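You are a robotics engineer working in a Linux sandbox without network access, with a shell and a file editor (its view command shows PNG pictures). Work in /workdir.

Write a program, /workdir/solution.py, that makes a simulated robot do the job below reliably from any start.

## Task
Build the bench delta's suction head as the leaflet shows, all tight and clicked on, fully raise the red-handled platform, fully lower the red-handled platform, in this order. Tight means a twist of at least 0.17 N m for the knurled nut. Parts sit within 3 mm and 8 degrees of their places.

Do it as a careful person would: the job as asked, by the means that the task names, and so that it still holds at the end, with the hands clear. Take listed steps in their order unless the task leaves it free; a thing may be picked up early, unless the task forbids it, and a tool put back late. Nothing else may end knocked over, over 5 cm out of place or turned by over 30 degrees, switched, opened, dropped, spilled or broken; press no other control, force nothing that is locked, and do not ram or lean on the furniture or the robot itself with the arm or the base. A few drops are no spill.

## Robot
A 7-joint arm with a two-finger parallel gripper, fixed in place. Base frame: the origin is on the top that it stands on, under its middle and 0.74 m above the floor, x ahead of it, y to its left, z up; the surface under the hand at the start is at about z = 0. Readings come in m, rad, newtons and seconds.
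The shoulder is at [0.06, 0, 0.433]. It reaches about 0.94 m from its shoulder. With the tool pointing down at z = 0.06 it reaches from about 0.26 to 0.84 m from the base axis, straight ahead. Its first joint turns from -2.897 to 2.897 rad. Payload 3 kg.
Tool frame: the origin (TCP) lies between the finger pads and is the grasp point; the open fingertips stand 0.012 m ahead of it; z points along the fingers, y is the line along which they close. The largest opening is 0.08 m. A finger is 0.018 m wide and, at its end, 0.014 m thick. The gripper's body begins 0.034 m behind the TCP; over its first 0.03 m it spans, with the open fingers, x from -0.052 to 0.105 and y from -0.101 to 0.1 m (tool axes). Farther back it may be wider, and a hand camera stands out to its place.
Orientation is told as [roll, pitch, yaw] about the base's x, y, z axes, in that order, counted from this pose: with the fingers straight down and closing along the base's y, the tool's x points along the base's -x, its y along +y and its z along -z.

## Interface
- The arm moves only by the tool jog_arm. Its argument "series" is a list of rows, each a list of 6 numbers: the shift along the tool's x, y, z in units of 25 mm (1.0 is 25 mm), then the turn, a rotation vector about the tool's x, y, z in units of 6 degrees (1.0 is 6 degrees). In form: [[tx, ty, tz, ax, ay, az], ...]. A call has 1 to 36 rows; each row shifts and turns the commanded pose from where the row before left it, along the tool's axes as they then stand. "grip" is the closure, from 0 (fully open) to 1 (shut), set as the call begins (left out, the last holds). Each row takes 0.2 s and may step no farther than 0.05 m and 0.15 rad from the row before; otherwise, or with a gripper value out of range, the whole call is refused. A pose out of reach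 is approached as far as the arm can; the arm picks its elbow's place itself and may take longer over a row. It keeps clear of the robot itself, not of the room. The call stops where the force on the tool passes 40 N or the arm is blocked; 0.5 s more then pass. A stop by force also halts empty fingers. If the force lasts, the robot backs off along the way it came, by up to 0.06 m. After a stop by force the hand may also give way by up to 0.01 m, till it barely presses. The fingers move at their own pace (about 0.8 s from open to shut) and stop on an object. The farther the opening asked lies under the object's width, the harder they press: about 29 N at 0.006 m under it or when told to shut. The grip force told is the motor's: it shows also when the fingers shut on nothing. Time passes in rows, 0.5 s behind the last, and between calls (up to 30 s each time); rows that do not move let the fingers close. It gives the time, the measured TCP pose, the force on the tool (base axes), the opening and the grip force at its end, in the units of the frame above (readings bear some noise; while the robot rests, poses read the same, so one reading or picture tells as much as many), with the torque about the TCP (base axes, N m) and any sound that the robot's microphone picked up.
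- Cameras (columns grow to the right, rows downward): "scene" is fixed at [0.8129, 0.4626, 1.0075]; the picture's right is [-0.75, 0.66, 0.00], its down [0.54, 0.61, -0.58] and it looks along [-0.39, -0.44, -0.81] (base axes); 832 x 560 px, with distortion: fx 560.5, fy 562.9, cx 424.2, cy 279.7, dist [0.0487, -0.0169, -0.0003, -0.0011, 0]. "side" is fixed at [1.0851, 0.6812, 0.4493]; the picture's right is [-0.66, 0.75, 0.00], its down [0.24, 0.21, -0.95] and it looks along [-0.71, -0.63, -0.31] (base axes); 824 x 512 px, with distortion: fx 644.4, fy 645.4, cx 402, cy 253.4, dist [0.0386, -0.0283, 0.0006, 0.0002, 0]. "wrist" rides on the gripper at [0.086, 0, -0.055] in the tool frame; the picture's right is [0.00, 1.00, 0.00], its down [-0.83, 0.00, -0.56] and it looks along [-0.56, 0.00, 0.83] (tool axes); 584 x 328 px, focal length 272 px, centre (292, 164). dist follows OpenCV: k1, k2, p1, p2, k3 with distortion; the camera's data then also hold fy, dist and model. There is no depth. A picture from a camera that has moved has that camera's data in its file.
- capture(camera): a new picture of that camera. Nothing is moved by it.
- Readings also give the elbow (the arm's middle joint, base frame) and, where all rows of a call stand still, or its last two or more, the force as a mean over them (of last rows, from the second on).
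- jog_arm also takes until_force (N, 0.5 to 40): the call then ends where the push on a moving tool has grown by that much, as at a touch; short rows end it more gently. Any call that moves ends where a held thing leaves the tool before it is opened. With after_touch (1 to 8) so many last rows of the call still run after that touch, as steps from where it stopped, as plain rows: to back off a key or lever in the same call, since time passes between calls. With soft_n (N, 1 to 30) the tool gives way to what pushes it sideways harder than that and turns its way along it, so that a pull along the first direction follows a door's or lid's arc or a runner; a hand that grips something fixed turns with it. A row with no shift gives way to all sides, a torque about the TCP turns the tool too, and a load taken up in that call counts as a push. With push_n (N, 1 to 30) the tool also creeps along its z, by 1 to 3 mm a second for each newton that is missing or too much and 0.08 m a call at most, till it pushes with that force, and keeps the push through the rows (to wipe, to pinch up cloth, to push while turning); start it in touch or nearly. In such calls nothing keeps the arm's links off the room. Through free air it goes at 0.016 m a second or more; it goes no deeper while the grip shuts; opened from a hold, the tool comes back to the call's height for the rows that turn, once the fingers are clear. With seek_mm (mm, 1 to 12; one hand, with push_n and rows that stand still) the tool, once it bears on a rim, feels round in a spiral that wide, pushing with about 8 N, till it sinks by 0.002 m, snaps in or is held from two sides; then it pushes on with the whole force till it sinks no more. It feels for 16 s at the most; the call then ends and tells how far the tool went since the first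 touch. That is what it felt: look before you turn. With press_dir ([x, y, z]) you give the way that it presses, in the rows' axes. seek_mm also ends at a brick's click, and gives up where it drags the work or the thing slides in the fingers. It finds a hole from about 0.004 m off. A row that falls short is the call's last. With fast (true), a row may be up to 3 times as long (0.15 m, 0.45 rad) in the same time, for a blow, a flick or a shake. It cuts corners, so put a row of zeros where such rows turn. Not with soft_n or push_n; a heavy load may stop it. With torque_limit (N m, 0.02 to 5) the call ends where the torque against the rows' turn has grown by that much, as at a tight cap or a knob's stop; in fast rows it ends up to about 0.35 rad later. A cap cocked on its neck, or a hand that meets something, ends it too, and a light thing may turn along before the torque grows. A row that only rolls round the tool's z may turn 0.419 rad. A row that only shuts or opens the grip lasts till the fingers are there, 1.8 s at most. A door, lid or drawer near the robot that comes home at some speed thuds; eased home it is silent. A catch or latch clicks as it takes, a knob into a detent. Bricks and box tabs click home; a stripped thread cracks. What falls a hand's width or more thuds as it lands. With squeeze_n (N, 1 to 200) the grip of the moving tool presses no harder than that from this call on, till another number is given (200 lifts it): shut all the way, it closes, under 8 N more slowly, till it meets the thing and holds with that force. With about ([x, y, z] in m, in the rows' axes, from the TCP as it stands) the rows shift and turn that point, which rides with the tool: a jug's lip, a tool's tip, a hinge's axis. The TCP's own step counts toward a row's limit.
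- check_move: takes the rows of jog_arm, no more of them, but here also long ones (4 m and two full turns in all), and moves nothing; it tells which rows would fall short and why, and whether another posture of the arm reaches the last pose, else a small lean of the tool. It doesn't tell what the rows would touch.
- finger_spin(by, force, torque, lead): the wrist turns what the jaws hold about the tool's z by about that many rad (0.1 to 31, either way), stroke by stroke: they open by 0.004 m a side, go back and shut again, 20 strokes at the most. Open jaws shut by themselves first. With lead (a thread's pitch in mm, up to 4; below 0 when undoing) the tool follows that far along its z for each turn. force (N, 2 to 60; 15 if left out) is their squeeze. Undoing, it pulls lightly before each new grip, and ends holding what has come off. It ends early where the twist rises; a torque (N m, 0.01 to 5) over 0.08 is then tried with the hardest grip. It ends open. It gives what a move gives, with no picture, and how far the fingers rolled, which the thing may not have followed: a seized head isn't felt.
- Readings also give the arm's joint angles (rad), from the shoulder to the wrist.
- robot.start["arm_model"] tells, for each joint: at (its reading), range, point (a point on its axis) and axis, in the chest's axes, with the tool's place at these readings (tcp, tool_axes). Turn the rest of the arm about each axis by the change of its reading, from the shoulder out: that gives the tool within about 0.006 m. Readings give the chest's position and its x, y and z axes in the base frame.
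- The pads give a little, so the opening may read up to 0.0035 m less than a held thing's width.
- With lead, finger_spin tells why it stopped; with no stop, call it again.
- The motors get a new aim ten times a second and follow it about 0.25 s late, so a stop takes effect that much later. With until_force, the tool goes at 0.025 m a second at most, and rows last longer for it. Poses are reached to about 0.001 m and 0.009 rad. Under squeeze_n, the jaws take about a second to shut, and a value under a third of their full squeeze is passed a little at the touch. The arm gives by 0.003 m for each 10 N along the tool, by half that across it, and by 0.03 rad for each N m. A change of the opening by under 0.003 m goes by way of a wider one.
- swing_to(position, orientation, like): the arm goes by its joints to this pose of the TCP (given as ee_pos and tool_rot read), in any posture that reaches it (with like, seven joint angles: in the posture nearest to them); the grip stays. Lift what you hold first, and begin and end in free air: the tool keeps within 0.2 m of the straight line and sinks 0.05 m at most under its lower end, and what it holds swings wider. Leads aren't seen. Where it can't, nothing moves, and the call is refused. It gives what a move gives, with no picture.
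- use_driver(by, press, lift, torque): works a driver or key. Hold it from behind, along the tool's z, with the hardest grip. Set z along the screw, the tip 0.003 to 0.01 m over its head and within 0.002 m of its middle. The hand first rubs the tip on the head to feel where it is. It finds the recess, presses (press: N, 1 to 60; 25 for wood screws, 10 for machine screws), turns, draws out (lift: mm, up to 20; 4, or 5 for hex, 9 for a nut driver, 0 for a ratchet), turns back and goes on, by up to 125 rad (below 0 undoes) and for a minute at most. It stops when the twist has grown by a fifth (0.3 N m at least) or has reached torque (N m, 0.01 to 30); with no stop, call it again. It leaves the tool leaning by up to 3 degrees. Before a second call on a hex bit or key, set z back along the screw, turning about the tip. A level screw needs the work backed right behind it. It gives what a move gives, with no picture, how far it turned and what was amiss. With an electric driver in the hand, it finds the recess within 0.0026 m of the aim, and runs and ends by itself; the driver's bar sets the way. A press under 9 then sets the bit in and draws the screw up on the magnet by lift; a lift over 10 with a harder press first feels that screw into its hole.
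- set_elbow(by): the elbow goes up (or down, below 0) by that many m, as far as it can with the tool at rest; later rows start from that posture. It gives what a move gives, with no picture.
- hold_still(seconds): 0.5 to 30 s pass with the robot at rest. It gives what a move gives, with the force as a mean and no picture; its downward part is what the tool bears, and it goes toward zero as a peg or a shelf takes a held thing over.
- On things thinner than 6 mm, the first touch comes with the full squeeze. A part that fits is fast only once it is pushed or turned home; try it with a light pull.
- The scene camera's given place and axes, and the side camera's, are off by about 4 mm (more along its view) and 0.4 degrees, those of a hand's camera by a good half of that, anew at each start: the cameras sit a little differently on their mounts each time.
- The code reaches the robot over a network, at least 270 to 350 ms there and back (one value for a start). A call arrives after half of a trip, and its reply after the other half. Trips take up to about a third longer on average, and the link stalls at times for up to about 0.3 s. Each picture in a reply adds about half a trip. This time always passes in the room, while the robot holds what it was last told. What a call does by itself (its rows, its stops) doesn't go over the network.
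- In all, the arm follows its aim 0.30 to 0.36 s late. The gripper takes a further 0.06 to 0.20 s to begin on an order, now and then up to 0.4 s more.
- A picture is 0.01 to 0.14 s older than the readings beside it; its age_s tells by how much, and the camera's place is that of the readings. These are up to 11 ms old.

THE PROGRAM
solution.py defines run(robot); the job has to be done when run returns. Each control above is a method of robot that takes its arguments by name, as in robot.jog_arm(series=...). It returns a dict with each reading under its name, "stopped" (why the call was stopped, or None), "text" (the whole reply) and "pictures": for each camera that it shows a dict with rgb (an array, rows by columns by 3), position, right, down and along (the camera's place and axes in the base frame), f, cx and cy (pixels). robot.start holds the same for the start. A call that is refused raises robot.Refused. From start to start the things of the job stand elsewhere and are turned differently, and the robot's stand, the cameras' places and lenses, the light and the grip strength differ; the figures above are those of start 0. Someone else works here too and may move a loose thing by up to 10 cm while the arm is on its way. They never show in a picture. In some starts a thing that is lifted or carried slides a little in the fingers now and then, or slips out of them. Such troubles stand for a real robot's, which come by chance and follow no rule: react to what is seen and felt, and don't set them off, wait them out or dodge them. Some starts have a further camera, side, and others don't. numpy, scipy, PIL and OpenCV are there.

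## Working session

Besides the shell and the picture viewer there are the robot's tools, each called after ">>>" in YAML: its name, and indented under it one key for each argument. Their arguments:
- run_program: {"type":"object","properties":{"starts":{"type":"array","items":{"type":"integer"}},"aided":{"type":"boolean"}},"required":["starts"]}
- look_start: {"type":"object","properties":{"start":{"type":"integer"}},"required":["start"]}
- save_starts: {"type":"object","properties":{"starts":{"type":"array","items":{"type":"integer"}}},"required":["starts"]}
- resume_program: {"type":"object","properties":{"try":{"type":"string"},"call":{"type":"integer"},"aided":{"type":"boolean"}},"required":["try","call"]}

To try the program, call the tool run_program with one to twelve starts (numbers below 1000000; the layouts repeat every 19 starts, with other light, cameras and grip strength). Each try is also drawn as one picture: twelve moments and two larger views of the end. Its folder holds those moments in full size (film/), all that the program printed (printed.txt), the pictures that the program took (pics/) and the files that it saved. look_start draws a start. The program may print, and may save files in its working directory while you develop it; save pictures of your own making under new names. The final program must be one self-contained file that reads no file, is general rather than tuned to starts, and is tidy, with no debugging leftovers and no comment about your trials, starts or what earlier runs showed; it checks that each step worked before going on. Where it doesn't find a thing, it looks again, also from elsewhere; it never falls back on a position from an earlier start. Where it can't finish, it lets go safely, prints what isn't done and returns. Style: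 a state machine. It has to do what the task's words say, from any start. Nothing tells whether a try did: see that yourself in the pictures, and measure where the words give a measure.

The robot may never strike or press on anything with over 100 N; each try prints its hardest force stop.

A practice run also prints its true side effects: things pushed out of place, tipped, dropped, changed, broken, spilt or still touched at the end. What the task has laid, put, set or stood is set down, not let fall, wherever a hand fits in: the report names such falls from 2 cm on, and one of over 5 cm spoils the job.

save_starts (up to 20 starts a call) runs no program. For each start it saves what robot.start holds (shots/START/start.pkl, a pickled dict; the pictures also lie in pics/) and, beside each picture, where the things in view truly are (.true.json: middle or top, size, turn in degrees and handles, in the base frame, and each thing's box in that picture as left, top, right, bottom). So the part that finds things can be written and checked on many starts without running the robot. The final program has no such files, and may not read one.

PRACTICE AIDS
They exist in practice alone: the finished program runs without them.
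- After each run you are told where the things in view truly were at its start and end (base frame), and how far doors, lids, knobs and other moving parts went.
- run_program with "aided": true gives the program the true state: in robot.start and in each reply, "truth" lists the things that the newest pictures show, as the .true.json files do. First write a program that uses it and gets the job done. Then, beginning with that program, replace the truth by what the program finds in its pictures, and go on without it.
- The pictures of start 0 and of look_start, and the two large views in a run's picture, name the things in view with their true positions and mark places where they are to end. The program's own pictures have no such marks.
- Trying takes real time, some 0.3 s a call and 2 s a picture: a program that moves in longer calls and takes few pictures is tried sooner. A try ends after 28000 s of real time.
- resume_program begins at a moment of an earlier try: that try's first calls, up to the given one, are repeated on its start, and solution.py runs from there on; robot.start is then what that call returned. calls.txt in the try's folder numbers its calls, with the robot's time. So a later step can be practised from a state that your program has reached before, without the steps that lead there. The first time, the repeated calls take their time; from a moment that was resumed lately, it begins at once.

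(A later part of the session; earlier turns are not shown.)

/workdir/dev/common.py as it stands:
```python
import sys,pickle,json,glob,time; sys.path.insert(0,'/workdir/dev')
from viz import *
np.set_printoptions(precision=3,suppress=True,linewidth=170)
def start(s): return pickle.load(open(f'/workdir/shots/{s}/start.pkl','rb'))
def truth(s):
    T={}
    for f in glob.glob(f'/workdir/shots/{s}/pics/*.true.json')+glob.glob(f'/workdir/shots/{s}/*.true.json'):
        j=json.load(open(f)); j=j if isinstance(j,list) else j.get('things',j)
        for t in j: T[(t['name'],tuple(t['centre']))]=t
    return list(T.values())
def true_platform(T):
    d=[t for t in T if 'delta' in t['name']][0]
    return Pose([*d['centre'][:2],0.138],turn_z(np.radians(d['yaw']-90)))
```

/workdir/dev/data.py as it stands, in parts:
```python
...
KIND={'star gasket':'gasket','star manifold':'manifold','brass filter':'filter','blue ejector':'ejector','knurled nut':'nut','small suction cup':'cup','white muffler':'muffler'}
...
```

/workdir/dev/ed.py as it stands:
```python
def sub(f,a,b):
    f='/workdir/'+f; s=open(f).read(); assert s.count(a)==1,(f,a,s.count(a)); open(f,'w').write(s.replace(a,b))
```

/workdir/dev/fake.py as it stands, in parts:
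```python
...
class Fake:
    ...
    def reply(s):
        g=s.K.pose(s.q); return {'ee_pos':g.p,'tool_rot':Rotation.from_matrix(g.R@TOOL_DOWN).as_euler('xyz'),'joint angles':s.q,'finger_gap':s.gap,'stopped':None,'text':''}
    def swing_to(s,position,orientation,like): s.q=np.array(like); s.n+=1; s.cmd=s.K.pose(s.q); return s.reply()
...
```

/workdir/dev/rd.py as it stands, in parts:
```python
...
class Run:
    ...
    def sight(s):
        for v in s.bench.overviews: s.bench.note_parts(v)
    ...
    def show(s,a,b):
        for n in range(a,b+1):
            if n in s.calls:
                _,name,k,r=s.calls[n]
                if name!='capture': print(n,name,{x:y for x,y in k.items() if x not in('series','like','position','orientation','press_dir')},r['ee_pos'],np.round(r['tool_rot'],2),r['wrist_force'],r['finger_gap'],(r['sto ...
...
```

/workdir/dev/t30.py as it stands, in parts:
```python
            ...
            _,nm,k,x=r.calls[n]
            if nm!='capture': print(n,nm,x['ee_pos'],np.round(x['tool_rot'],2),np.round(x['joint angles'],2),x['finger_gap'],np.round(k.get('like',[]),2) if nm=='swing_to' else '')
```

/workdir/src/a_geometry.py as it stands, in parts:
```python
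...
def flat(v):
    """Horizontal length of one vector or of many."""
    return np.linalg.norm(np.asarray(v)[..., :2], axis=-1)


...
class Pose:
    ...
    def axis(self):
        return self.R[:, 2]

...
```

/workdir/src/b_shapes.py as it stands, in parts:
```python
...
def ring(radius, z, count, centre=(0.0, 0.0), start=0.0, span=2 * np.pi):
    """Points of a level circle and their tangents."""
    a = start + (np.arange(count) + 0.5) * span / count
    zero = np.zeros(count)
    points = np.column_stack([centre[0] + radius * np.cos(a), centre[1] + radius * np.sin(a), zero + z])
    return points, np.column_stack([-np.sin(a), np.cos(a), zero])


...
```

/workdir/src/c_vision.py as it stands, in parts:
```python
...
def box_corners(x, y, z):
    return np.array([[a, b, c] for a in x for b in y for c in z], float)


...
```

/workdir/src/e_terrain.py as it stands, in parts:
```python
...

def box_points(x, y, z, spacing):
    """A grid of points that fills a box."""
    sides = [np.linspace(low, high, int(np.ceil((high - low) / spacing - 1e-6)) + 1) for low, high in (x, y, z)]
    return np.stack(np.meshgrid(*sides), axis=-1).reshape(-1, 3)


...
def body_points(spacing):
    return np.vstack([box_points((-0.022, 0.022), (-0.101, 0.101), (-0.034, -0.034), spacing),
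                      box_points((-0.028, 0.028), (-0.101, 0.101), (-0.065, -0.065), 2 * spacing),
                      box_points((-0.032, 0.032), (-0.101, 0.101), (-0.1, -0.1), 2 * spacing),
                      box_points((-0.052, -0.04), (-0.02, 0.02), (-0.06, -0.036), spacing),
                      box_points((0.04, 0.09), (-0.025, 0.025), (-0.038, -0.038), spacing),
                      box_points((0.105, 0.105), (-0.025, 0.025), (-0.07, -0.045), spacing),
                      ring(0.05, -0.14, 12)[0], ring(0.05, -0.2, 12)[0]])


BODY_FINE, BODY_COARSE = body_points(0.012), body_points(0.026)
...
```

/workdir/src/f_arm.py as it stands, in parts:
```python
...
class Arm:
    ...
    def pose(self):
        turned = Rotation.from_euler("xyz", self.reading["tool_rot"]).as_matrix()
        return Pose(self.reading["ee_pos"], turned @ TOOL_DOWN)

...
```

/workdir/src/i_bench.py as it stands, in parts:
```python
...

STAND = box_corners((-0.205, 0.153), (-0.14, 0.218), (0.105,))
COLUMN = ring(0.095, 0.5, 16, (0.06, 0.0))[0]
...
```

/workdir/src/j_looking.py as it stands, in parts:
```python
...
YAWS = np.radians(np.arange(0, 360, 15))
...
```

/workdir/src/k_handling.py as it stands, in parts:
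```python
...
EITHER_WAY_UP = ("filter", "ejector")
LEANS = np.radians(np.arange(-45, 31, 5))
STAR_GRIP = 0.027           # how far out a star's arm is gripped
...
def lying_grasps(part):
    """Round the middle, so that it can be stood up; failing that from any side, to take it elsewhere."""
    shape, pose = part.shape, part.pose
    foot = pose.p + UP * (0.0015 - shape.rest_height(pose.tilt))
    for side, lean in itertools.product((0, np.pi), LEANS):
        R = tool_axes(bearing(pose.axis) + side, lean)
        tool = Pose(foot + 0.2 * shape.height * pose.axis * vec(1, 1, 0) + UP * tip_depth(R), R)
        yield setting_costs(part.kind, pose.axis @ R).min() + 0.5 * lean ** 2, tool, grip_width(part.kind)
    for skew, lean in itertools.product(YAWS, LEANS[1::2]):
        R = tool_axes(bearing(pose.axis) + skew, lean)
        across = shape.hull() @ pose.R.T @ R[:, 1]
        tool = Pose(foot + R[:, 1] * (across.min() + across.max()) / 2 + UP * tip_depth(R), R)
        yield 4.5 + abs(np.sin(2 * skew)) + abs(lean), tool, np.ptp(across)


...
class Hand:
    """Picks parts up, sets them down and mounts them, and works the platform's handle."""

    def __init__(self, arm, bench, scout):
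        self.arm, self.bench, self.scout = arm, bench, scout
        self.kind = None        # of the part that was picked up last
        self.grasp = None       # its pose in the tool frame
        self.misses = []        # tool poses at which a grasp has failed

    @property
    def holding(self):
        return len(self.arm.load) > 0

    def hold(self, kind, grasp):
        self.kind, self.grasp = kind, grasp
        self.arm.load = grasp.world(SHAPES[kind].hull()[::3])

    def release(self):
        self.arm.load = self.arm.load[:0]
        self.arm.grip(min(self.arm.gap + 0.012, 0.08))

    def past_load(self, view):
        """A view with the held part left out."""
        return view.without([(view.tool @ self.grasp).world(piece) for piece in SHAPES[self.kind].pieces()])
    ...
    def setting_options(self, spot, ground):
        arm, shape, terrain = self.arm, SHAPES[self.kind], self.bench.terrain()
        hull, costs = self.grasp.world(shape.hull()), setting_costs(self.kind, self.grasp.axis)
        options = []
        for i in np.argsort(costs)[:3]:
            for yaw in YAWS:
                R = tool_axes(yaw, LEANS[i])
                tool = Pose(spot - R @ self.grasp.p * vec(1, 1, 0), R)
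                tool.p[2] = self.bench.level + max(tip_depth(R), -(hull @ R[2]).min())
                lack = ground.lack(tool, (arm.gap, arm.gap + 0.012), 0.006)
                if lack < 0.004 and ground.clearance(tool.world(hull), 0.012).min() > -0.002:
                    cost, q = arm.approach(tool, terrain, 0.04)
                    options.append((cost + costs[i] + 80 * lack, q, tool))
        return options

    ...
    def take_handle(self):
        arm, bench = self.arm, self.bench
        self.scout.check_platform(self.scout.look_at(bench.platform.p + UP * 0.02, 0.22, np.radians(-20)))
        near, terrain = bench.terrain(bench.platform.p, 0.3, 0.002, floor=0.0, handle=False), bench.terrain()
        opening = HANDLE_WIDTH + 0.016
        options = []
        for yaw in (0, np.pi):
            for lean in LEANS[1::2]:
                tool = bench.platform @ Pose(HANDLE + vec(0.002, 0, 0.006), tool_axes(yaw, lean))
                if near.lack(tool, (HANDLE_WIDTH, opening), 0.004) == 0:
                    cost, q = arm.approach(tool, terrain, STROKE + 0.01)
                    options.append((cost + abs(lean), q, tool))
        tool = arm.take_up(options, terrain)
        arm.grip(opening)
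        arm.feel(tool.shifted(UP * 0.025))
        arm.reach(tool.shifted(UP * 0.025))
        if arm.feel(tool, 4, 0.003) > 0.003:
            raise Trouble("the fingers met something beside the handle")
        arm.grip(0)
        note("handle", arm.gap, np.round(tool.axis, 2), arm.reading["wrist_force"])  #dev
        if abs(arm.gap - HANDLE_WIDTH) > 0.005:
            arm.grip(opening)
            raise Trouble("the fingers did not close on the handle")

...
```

View /workdir/v/a.png

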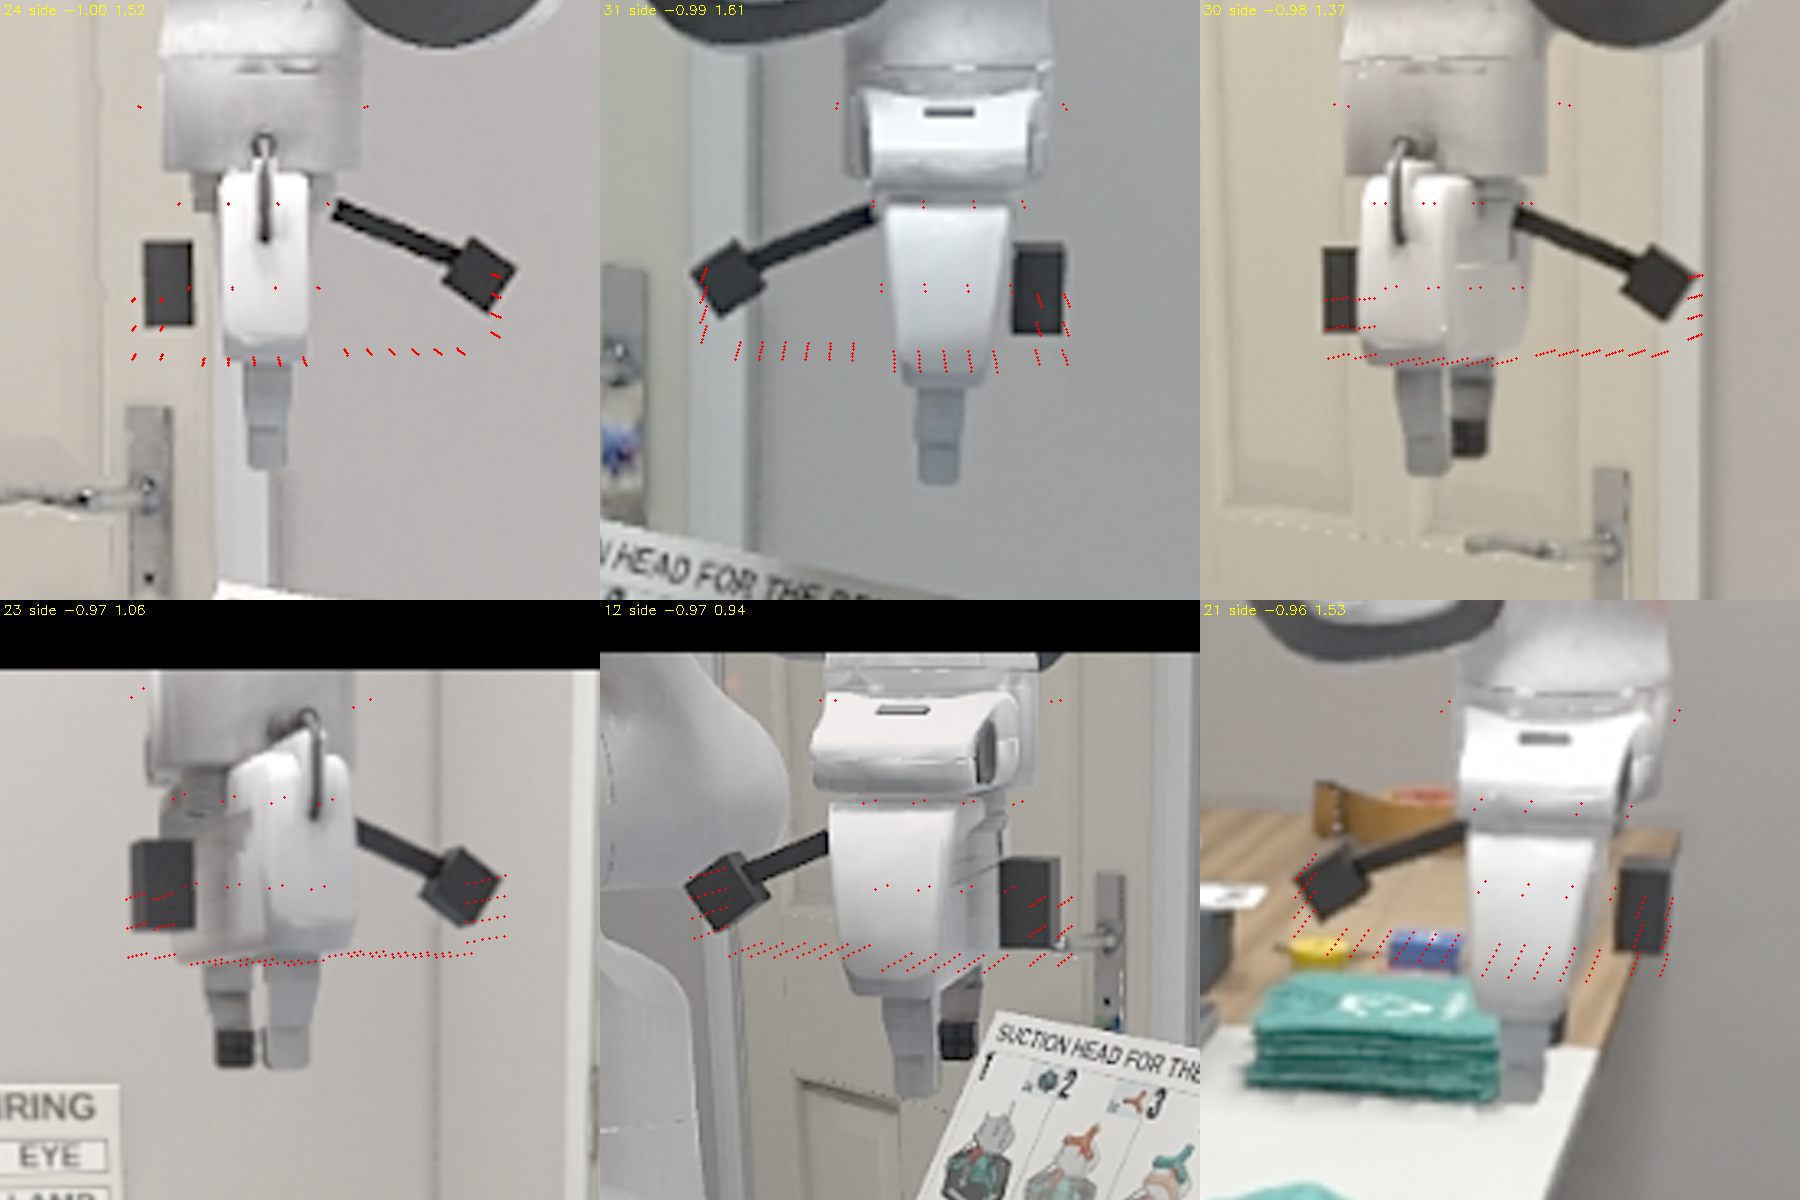

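```bash
cd /workdir; for n in 21 31 36; do echo == $n; grep -B9 -A12 "not tight" runs/022_start$n/log.txt | grep -v "REFUSED\|mount sunk\|^platform\|^in hand\|^examine\|^hover" | sed "s/'tool_rot'/rot/; s/'fingers rolled'/rolled/; s/'stopped': //" | cut -c1-260; done | head -90
```

```text
== 21
>> CHECK [('nut', 2)] t 1659.0 call 470
over seat [0.82 0.88 0.9  0.9  0.89 0.86 0.83 0.73 0.65] 4.6
>> TIGHTEN [('nut', 2)] t 1659.0 call 471
spin {None, 'ee_pos': [0.3356, -0.2302, 0.1867], rot: [0.003, 0.007, 3.126], rolled: 15.708, 'strokes': 6}
spin {None, 'ee_pos': [0.336, -0.2303, 0.1866], rot: [0.0, 0.014, 3.116], rolled: 15.708, 'strokes': 6}
TIGHTEN: the nut is not tight on its seat
>> CHECK [('nut', 2)] t 1807.9 call 481
over seat [0.54 0.55 0.56 0.41 0.4  0.28 0.26 0.29 0.27] 2.3
>> TIGHTEN [('nut', 2)] t 1807.9 call 482
   #488 finger_spin {'by': 28.15194278363553, 'force': 15, 'torque': 0.26, 'lead': 1.25} the twist at the wrist rose to the torque asked for  [0.3361, -0.2301, 0.1837] [0.2, -0.1, 0.1] 0.0358
spin {'the twist at the wrist rose to the torque asked for', 'ee_pos': [0.3361, -0.2301, 0.1837], rot: [0.0, 0.002, -1.583], rolled: 7.034, 'strokes': 5}
over seat [0.56 0.55 0.35 0.31 0.28 0.29 0.25 0.25 0.23] 0.1
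>> FETCH [('muffler', 3)] t 1866.7 call 491
>> PICK [('muffler', 3)] t 1875.9 call 495
>> MOUNT [('muffler', 3)] t 1897.7 call 505
== 31
>> CHECK [('nut', 0)] t 708.2 call 233
over seat [0.36 0.72 0.74 0.73 0.71 0.69 0.66 0.62 0.62] 4.3
>> TIGHTEN [('nut', 0)] t 708.2 call 234
spin {None, 'ee_pos': [0.4059, -0.3155, 0.1844], rot: [-0.001, 0.005, -3.135], rolled: 17.802, 'strokes': 7}
spin {None, 'ee_pos': [0.4059, -0.3154, 0.1817], rot: [0.007, 0.007, -3.137], rolled: 15.708, 'strokes': 6}
spin {None, 'ee_pos': [0.4059, -0.3158, 0.1806], rot: [0.0, -0.007, -0.564], rolled: 10.001, 'strokes': 5}
TIGHTEN: the nut is not tight on its seat
>> CHECK [('nut', 0)] t 910.9 call 245
over seat [0.52 0.49 0.34 0.29 0.24 0.25 0.29 0.31 0.28] -0.2
>> TIGHTEN [('nut', 0)] t 910.9 call 246
   #251 finger_spin {'by': 31.0, 'force': 15, 'torque': 0.26, 'lead': 1.25} the twist at the wrist rose to the torque asked for  [0.4059, -0.3162, 0.1841] [0.2, -0.2, -0.5] 0.0367
spin {'the twist at the wrist rose to the torque asked for', 'ee_pos': [0.4059, -0.3162, 0.1841], rot: [0.0, 0.004, -0.066], rolled: 9.896, 'strokes': 7}
over seat [0.48 0.47 0.27 0.3  0.19 0.22 0.22 0.23 0.3 ] -0.0
>> FETCH [('nut', 1)] t 991.3 call 254
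>> PICK [('nut', 1)] t 1000.0 call 259
>> MOUNT [('nut', 1)] t 1020.5 call 269
--
>> CHECK [('nut', 2)] t 1287.7 call 315
over seat [0.38 0.4  0.36 0.41 0.61 0.62 0.63 0.49 0.41] 8.3
>> TIGHTEN [('nut', 2)] t 1287.7 call 316
spin {None, 'ee_pos': [0.342, -0.2522, 0.1879], rot: [-0.004, 0.012, 2.968], rolled: 19.024, 'strokes': 7}
spin {None, 'ee_pos': [0.3427, -0.2522, 0.1883], rot: [-0.003, 0.01, 2.944], rolled: 15.708, 'strokes': 6}
TIGHTEN: the nut is not tight on its seat
>> CHECK [('nut', 2)] t 1438.9 call 325
over seat [0.56 0.6  0.59 0.57 0.39 0.38 0.31 0.23 0.29] 2.4
>> TIGHTEN [('nut', 2)] t 1438.9 call 326
   #332 finger_spin {'by': 28.83853324476457, 'force': 15, 'torque': 0.26, 'lead': 1.25} the twist at the wrist rose to the torque asked for  [0.3421, -0.2522, 0.1852] [0.1, 0.1, 0.2] 0.0366
spin {'the twist at the wrist rose to the torque asked for', 'ee_pos': [0.3421, -0.2522, 0.1852], rot: [0.0, -0.002, -1.323], rolled: 6.615, 'strokes': 5}
over seat [0.57 0.59 0.57 0.45 0.32 0.28 0.31 0.31 0.36] 1.9
>> FETCH [('muffler', 3)] t 1497.7 call 335
>> FETCH [('muffler', 3)] t 1501.5 call 337
>> FETCH [('muffler', 3)] t 1506.4 call 340
== 36
>> CHECK [('nut', 3)] t 445.4 call 200
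over seat [0.33 0.26 0.28 0.33 0.66 0.66 0.66 0.44 0.34] 7.8
>> TIGHTEN [('nut', 3)] t 445.4 call 201
spin {None, 'ee_pos': [0.0531, -0.3856, 0.1874], rot: [0.002, 0.007, -3.136], rolled: 19.373, 'strokes': 7}
spin {None, 'ee_pos': [0.053, -0.3853, 0.1835], rot: [0.004, 0.009, -3.133], rolled: 15.708, 'strokes': 6}
spin {None, 'ee_pos': [0.0537, -0.3849, 0.1821], rot: [0.0, -0.016, -0.555], rolled: 10.001, 'strokes': 5}
spin {None, 'ee_pos': [0.053, -0.3852, 0.1822], rot: [0.005, -0.018, -1.14], rolled: 10.001, 'strokes': 6}
TIGHTEN: the nut is not tight on its seat
>> CHECK [('nut', 3)] t 711.1 call 213
over seat [0.55 0.54 0.49 0.32 0.31 0.27 0.29 0.25 0.24] 0.4
>> TIGHTEN [('nut', 3)] t 711.1 call 214
   #219 finger_spin {'by': 31.0, 'force': 15, 'torque': 0.26, 'lead': 1.25} the twist at the wrist rose to the torque asked for  [0.0536, -0.3861, 0.1822] [-0.2, 0.2, 0.4] 0.0362
spin {'the twist at the wrist rose to the torque asked for', 'ee_pos': [0.0536, -0.3861, 0.1822], rot: [0.0, 0.004, -0.899], rolled: 6.056, 'strokes': 8}
over seat [0.61 0.59 0.57 0.32 0.31 0.28 0.32 0.3  0.29] 0.7
>> FETCH [('nut', 0)] t 785.8 call 222
>> PICK [('nut', 0)] t 796.7 call 227
>> MOUNT [('nut', 0)] t 816.9 call 236
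--
>> CHECK [('nut', 0)] t 835.7 call 245
over seat [0.27 0.29 0.3  0.3  0.65 0.64 0.61 0.33 0.35] 6.8
>> TIGHTEN [('nut', 0)] t 835.7 call 246
spin {None, 'ee_pos': [0.1033, -0.3719, 0.1856], rot: [-0.01, -0.002, 2.266], rolled: 20.246, 'strokes': 7}
spin {None, 'ee_pos': [0.1034, -0.3719, 0.1827], rot: [-0.012, 0.003, 2.262], rolled: 15.708, 'strokes': 6}
spin {None, 'ee_pos': [0.1035, -0.3719, 0.1825], rot: [0.016, 0.009, -1.454], rolled: 10.001, 'strokes': 5}
TIGHTEN: the nut is not tight on its seat
>> CHECK [('nut', 0)] t 1040.0 call 257
over seat [0.52 0.56 0.54 0.42 0.3  0.23 0.25 0.28 0.29] 1.7
>> TIGHTEN [('nut', 0)] t 1040.0 call 258
spin {None, 'ee_pos': [0.1038, -0.3711, 0.1858], rot: [0.0, -0.007, 2.268], rolled: 12.409, 'strokes': 6}
TIGHTEN: the nut is not tight on its seat
>> CHECK [('nut', 0)] t 1115.3 call 267
over seat [0.57 0.49 0.43 0.25 0.26 0.24 0.27 0.24 0.18] 0.4
>> TIGHTEN [('nut', 0)] t 1115.3 call 268
spin {None, 'ee_pos': [0.1043, -0.3714, 0.1827], rot: [-0.002, -0.005, 2.274], rolled: 15.01, 'strokes': 6}
   #277 finger_spin {'by': 27.64235644175561, 'force': 15, 'torque': 0.26, 'lead': 1.25} the twist at the wrist rose to the torque asked for  [0.1046, -0.3712, 0.1825] [0.7, -0.7, -1.7] 0.0367
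spin {'the twist at the wrist rose to the torque asked for', 'ee_pos': [0.1046, -0.3712, 0.1825], rot: [0.0, 0.0, -2.775], rolled: 1.676, 'strokes': 3}
over seat [0.56 0.54 0.33 0.32 0.26 0.3  0.29 0.28 0.34] -0.1
>> FETCH [('nut', 1)] t 1227.9 call 280
>> PICK [('nut', 1)] t 1241.6 call 287
```

```bash
cd /workdir; grep -h -A1 "^spin.*torque asked" runs/022_start*/log.txt | grep "over seat" | awk '{print $NF}' | tr '\n' ' '; echo; python - <<'E'
import sys; sys.path.insert(0,'/workdir/dev')
from rd import *
r=Run('022_start37'); r.show(132,150)
L=r.text.splitlines(); i=[k for k,l in enumerate(L) if l.endswith('call 132')][0]; print('\n'.join(x[:250] for x in L[i:i+14]))
print([c[3]['text'][:400] for c in r.d['calls'] if 'limit' in (c[3]['stopped'] or '')])
E
```

```text
-0.1 -0.3 2.6 0.1 0.6 -0.1 -0.1 0.4 0.0 0.1 0.6 0.1 0.0 0.9 -0.2 0.3 0.2 0.6 0.1 0.1 -0.1 -0.4 0.3 -0.0 -0.0 1.9 -0.3 2.2 -0.8 0.2 2.2 -0.3 0.1 0.3 0.7 -0.1 0.4 0.3 0.5 0.8 0.2 
132 jog_arm {} [0.4161, 0.0833, 0.0451] [0.   0.01 0.01] [0.6, -0.1, 0.2] 0.0162  
133 jog_arm {'until_force': 15} [0.4156, 0.0833, 0.0687] [0.   0.01 0.01] [-0.3, 1.1, 0.6] 0.0162  
134 swing_to {} [0.4163, 0.0831, 0.1499] [0.   0.01 0.01] [0.0, -0.3, -0.5] 0.0162  
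135 swing_to {} [0.3066, -0.1858, 0.2271] [-0.    0.    0.52] [0.4, 0.6, -0.8] 0.0162  
137 jog_arm {} [0.3071, -0.1856, 0.2156] [-0.    0.    0.52] [0.3, 0.3, 0.2] 0.0162  
138 jog_arm {} [0.3077, -0.1835, 0.2122] [0.   0.01 0.53] [-0.8, 0.3, 0.5] 0.0162  
139 jog_arm {} [0.308, -0.1856, 0.213] [-0.    0.    0.52] [0.6, -0.3, 0.6] 0.0162  
140 jog_arm {'until_force': 6} [0.3091, -0.1854, 0.1753] [-0.    0.    0.52] [-0.6, 0.2, -1.0] 0.0162 stopped in row 22: the force on the tool changed by as much  
141 jog_arm {'push_n': 8, 'seek_mm': 4} [0.3084, -0.1846, 0.167] [-0.   -0.    0.53] [-8.5, 7.4, 33.6] 0.0162 stopped in row 3: the force on the tool passed its limit at  
142 jog_arm {'grip': 0.6475} [0.3084, -0.1847, 0.1672] [-0.   -0.    0.52] [-0.1, -0.1, 0.6] 0.0282  
143 jog_arm {'until_force': 6} [0.3075, -0.1842, 0.2275] [-0.   -0.    0.53] [-0.4, -0.3, 0.6] 0.0282  
145 swing_to {} [0.4511, -0.1897, 0.2435] [-0.16  0.25  0.24] [-0.3, 0.2, 0.0] 0.0282  
146 swing_to {} [0.5577, 0.0433, 0.1445] [0.   0.38 0.09] [0.0, -0.3, 0.8] 0.0282  
148 swing_to {} [0.5504, 0.0379, 0.0826] [0.   0.   1.65] [0.0, 0.2, -0.5] 0.0282  
150 swing_to {} [0.5499, 0.0423, 0.0671] [0.   0.   0.26] [0.3, -0.2, 0.6] 0.0282  
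>> MOUNT [('filter', 1)] t 314.9 call 132
in hand [0.83 0.77] [(array([0.7, 0.1, 0.5]), 0.1), (array([0.7, 0.1, 0.5]), 0.7)]
platform [0.75 0.66] [array([0.4, 0.2]), array([0.4, 0.3])]
  mount sunk 34.2 of 41.0 aside [ 1.1 -0.3] False [-0.6, 0.2, -1.0]
   #141 jog_arm {'push_n': 8, 'seek_mm': 4} stopped in row 3: the force on the tool passed its limit at 56 N (the readings are from af  [0.3084, -0.1846, 0.167] [-8.5, 7.4, 33.6] 0.0162
  mount sunk 42.5 of 41.0 aside [0.4 0.5] False [-8.5, 7.4, 33.6]
>> CHECK [('filter', 1)] t 343.1 call 143
over seat [0.69 0.54 0.43 0.27 0.25 0.21 0.19 0.21 0.19] -0.8
>> FETCH [('filter', 2)] t 343.1 call 144
examine filter 1 [(0.89, array([0.5502, 0.0421, 0.0044]), 0)]
examine filter 2 [(0.89, array([0.5496, 0.042 , 0.0062]), 0)]
>> PICK [('filter', 2)] t 355.0 call 149
hover 0.9 [-0.4  0.2  0. ] lean 0 opening 0.012 tips 0.0012
>> MOUNT [('filter', 2)] t 375.3 call 159
["time_s: 336.2\nee_pos: [0.3084, -0.1846, 0.167]\ntool_rot: [-0.005, -0.005, 0.527]\nwrist_force: [-8.5, 7.4, 33.6]\nmean force: [-0.14, 2.46, 8.3]\ntorque: [-0.01, 0.05, -0.01]\nfinger_gap: 0.0162\ngrip_force: 32.1\njoint angles: [0.386, 0.08, -0.88, 2.967, 0.497, 0.133, -1.515]\nelbow: [0.1587, -0.029, 0.7458]\njoints allow a turn about the tool's z of: [4.189, -2.269]\nthe tool went since the first touch: "]
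```

```bash
cd /workdir; cat dev/ed.py dev/fake.py | head -70; python - <<'E'
import sys; sys.path.insert(0,'/workdir/dev')
import glob,re,collections
st=collections.Counter()
for f in glob.glob('/workdir/runs/022_start*/log.txt'):
    T=open(f).read()
    for m in re.finditer(r">> MOUNT \[\('(\w+)', \d\)\].*?(?=\n>>)",T,re.S):
        s=re.findall(r"mount sunk (\S+) of (\S+) aside \[.*?\] (\w+)",m.group(0))
        if not s: continue
        k=m.group(1); a,b=s[0],s[-1]
        if a!=b: print(k,a,b,end=' | ')
        st[k,a!=b]+=1
print(st)
E
```

```text
def sub(f,a,b):
    f='/workdir/'+f; s=open(f).read(); assert s.count(a)==1,(f,a,s.count(a)); open(f,'w').write(s.replace(a,b))
"""A kinematic stand-in for the robot, to check planning code without the simulator."""
import sys; sys.path.insert(0,'/workdir/dev')
from common import *
from j_looking import *
class Fake:
    class Refused(Exception): pass
    def __init__(s,n): s.start=start(n); s.K=Kinematics(s.start); s.q=np.array(s.start['joint angles']); s.gap=0.08; s.n=0; s.cmd=s.K.pose(s.q)
    def reply(s):
        g=s.K.pose(s.q); return {'ee_pos':g.p,'tool_rot':Rotation.from_matrix(g.R@TOOL_DOWN).as_euler('xyz'),'joint angles':s.q,'finger_gap':s.gap,'stopped':None,'text':''}
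    def swing_to(s,position,orientation,like): s.q=np.array(like); s.n+=1; s.cmd=s.K.pose(s.q); return s.reply()
    def jog_arm(s,series,grip=None,**k):
        if grip is not None: s.gap=0.08*(1-grip)
        for r in series: s.cmd=s.cmd@Pose(np.array(r[:3])*0.025,turn(np.array(r[3:])*np.radians(6)))
        Q=s.K.postures(s.cmd); s.q=Q[np.nanargmin(np.linalg.norm(Q-s.q,axis=1))]; return s.reply()
    def capture(s,camera):
        c=s.K.pose(s.q)@WRIST_CAMERA; return {'pictures':{'wrist':{**s.start['pictures']['wrist'],'rgb':np.zeros((328,584,3)),'position':c.p,'right':c.R[:,0],'down':c.R[:,1],'along':c.R[:,2]}}}
if __name__=='__main__':
    n=int(sys.argv[1]); r=Fake(n); arm=Arm(r); bench=Bench(); sc=Scout(arm,bench)
    P=r.start['pictures']; V=[View(P[c]) for c in ('scene','side') if c in P]+[arm.view(P['wrist'])]
    for v in V: bench.note_table(v)
    bench.platform=true_platform(truth(n)); t=time.time()
    for v in sc.sweep(bench.platform.p,0.58,120): print('view',v.eye,time.time()-t)
    bench.leaflet=find_leaflet(V,bench.plan,bench.on_table); bench.surveyed=True
    for T in truth(n)[:4]:
        t=time.time(); a=sc.look_at(np.array(T['centre']),0.22,np.radians(-22)); b=sc.look_at(np.array(T['centre']),0.16,0,[a]); print(T['name'],T['centre'],a.eye,b.eye,time.time()-t)
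ejector ('0.9', '41.0', 'False') ('41.2', '41.0', 'False') | cup ('0.6', '9.0', 'False') ('10.8', '9.0', 'True') | cup ('3.1', '9.0', 'False') ('9.9', '9.0', 'True') | nut ('0.0', '20.0', 'False') ('19.4', '20.0', 'False') | nut ('2.9', '20.0', 'False') ('20.6', '20.0', 'False') | cup ('1.6', '9.0', 'False') ('10.6', '9.0', 'True') | ejector ('3.0', '41.0', 'False') ('41.0', '41.0', 'False') | filter ('34.2', '41.0', 'False') ('42.5', '41.0', 'False') | nut ('2.2', '20.0', 'False') ('19.6', '20.0', 'False') | cup ('0.8', '9.0', 'False') ('13.8', '9.0', 'True') | gasket ('19.0', '44.2', 'False') ('57.5', '44.2', 'False') | cup ('1.1', '9.0', 'False') ('10.5', '9.0', 'True') | gasket ('7.7', '43.0', 'False') ('56.3', '43.0', 'False') | gasket ('38.4', '43.2', 'False') ('56.3', '43.2', 'False') | gasket ('40.1', '44.6', 'False') ('58.4', '44.6', 'False') | Counter({('nut', False): 38, ('filter', False): 34, ('cup', False): 19, ('manifold', False): 12, ('ejector', False): 10, ('gasket', False): 8, ('muffler', False): 8, ('cup', True): 5, ('gasket', True): 4, ('nut', True): 3, ('ejector', True): 2, ('filter', True): 1})
```

```bash
cd /workdir; cp -r src /tmp/src_022; cat > /tmp/e1.py <<'E'
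import sys; sys.path.insert(0,'/workdir/dev')
from ed import sub
sub('src/e_terrain.py','''                      box_points((-0.052, -0.04), (-0.02, 0.02), (-0.06, -0.036), spacing),
                      box_points((0.04, 0.09), (-0.025, 0.025), (-0.038, -0.038), spacing),
                      box_points((0.105, 0.105), (-0.025, 0.025), (-0.07, -0.045), spacing),
                      ring(0.05, -0.14, 12)[0], ring(0.05, -0.2, 12)[0]])
''','''                      ring(0.05, -0.14, 12)[0], ring(0.05, -0.2, 12)[0]]
                     + [box_points((x, x), (-0.018, 0.018), (z, z), spacing) for x, z in HAND_FITTINGS])
''')
sub('src/e_terrain.py','''def box_points(''','''HAND_FITTINGS = ((-0.04, -0.048), (-0.054, -0.048), (-0.054, -0.07), (-0.054, -0.092),      # x and z of their edges
                 (0.05, -0.08), (0.074, -0.064), (0.086, -0.057), (0.098, -0.051), (0.111, -0.072))


def box_points(''')
sub('src/e_terrain.py','''clearance


HAND''','''clearance

HAND''')
sub('src/i_bench.py','STAND = box_corners((-0.205, 0.153), (-0.14, 0.218), (0.105,))','STAND = box_corners((-0.205, 0.148), (-0.14, 0.217), (0.103,))')
sub('src/k_handling.py','LEANS = np.radians(np.arange(-45, 31, 5))','LEANS = np.radians(np.arange(-50, 36, 5))')
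sub('src/k_handling.py','itertools.product(YAWS, LEANS[1::2])','itertools.product(YAWS, LEANS[::2])')
sub('src/k_handling.py','for lean in LEANS[1::2]:','for lean in LEANS[::2]:')
sub('src/h_parts.py','''    @property
    def upright(self):''','''    @property
    def highest_grip(self):
        """The fingertips have to get under this height to hold it."""
        return self.pose.p[2] + max(0.0, self.shape.height / 2 * abs(self.pose.axis[2]) - 0.001) - 0.003 * (self.kind != "gasket")

    @property
    def upright(self):''')
E
python /tmp/e1.py; python - <<'E'
for kind,h in (('gasket',.005),('manifold',.012),('filter',.014),('nut',.0129)):
    print(kind,max(0,h/2-.004), max(0,h/2-.001)-.003*(kind!='gasket'))
E
```

```text
gasket 0 0.0015
manifold 0.002 0.002
filter 0.003 0.003
nut 0.00245 0.00245
```

```bash
cd /workdir; cat > /tmp/e2.py <<'E'
import sys; sys.path.insert(0,'/workdir/dev')
from ed import sub
sub('src/h_parts.py','''self.pose.p[2] + max(0.0, self.shape.height / 2 * abs(self.pose.axis[2]) - 0.001) - 0.003 * (self.kind != "gasket")''','''self.pose.p[2] + max(self.shape.height / 2 - 0.001, 0.003) * abs(self.pose.axis[2]) - 0.003''')
E
python /tmp/e2.py; cat > dev/t48.py <<'E'
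from rd import *
from data import KIND
for n in (21,24,25,26,28,30,31,32,33,34,36,37):
    r=Run(f'022_start{n}'); r.sight(); T=[t for m in (n,n-19) for t in truth(m) if t['name'] in KIND]
    real=[];false=collections.defaultdict(list)
    for d,k,p in r.bench.sighted:
        if any(KIND[t['name']]==k and flat(np.array(t['centre'])-p)<0.02 for t in T): real.append((k,round(d,1)))
        else: false[k].append(round(d,1))
    print(n,len(real),[x for x in real if x[1]>0.9],{k:(len(v),v[:4]) for k,v in false.items()})
E
python dev/t48.py
```

```text
21 14 [('nut', 1.4)] {'muffler': (7, [0.7, 1.1, 1.4, 1.5]), 'nut': (11, [0.7, 0.8, 0.8, 0.9])}
24 14 [] {'muffler': (10, [0.4, 0.6, 0.7, 1.0]), 'nut': (10, [0.8, 1.1, 1.3, 1.4])}
25 14 [('nut', 1.2)] {'muffler': (8, [0.8, 0.9, 1.3, 1.4]), 'nut': (16, [0.8, 0.9, 1.0, 1.1])}
26 14 [('nut', 1.3)] {'muffler': (7, [0.4, 0.6, 1.5, 1.6]), 'nut': (13, [0.8, 1.0, 1.5, 1.6])}
28 14 [] {'nut': (7, [0.6, 1.0, 1.1, 1.5]), 'muffler': (7, [0.7, 0.8, 0.9, 1.3])}
30 15 [('nut', 1.3), ('cup', 1.4)] {'muffler': (9, [0.3, 0.5, 0.8, 1.0]), 'nut': (20, [0.8, 0.8, 1.1, 1.6]), 'cup': (1, [2.2])}
31 14 [] {'muffler': (7, [0.6, 0.8, 1.4, 1.4]), 'cup': (1, [1.2]), 'nut': (4, [1.4, 1.4, 1.5, 1.8])}
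32 15 [] {'muffler': (6, [0.6, 0.7, 1.5, 1.5]), 'nut': (14, [0.8, 0.8, 1.1, 1.5])}
33 15 [] {'nut': (15, [0.7, 0.8, 1.0, 1.0]), 'muffler': (9, [0.9, 0.9, 1.3, 1.4]), 'cup': (3, [1.5, 2.3, 2.3])}
34 14 [] {'nut': (15, [0.5, 0.9, 1.1, 1.2]), 'muffler': (8, [0.8, 0.8, 0.9, 1.2]), 'cup': (1, [1.2])}
36 14 [] {'muffler': (7, [0.5, 0.5, 1.4, 1.5]), 'nut': (12, [1.2, 1.3, 1.4, 1.5])}
37 14 [('nut', 1.0)] {'nut': (10, [0.8, 0.9, 1.0, 1.4]), 'muffler': (6, [0.9, 1.0, 1.6, 1.6])}
```

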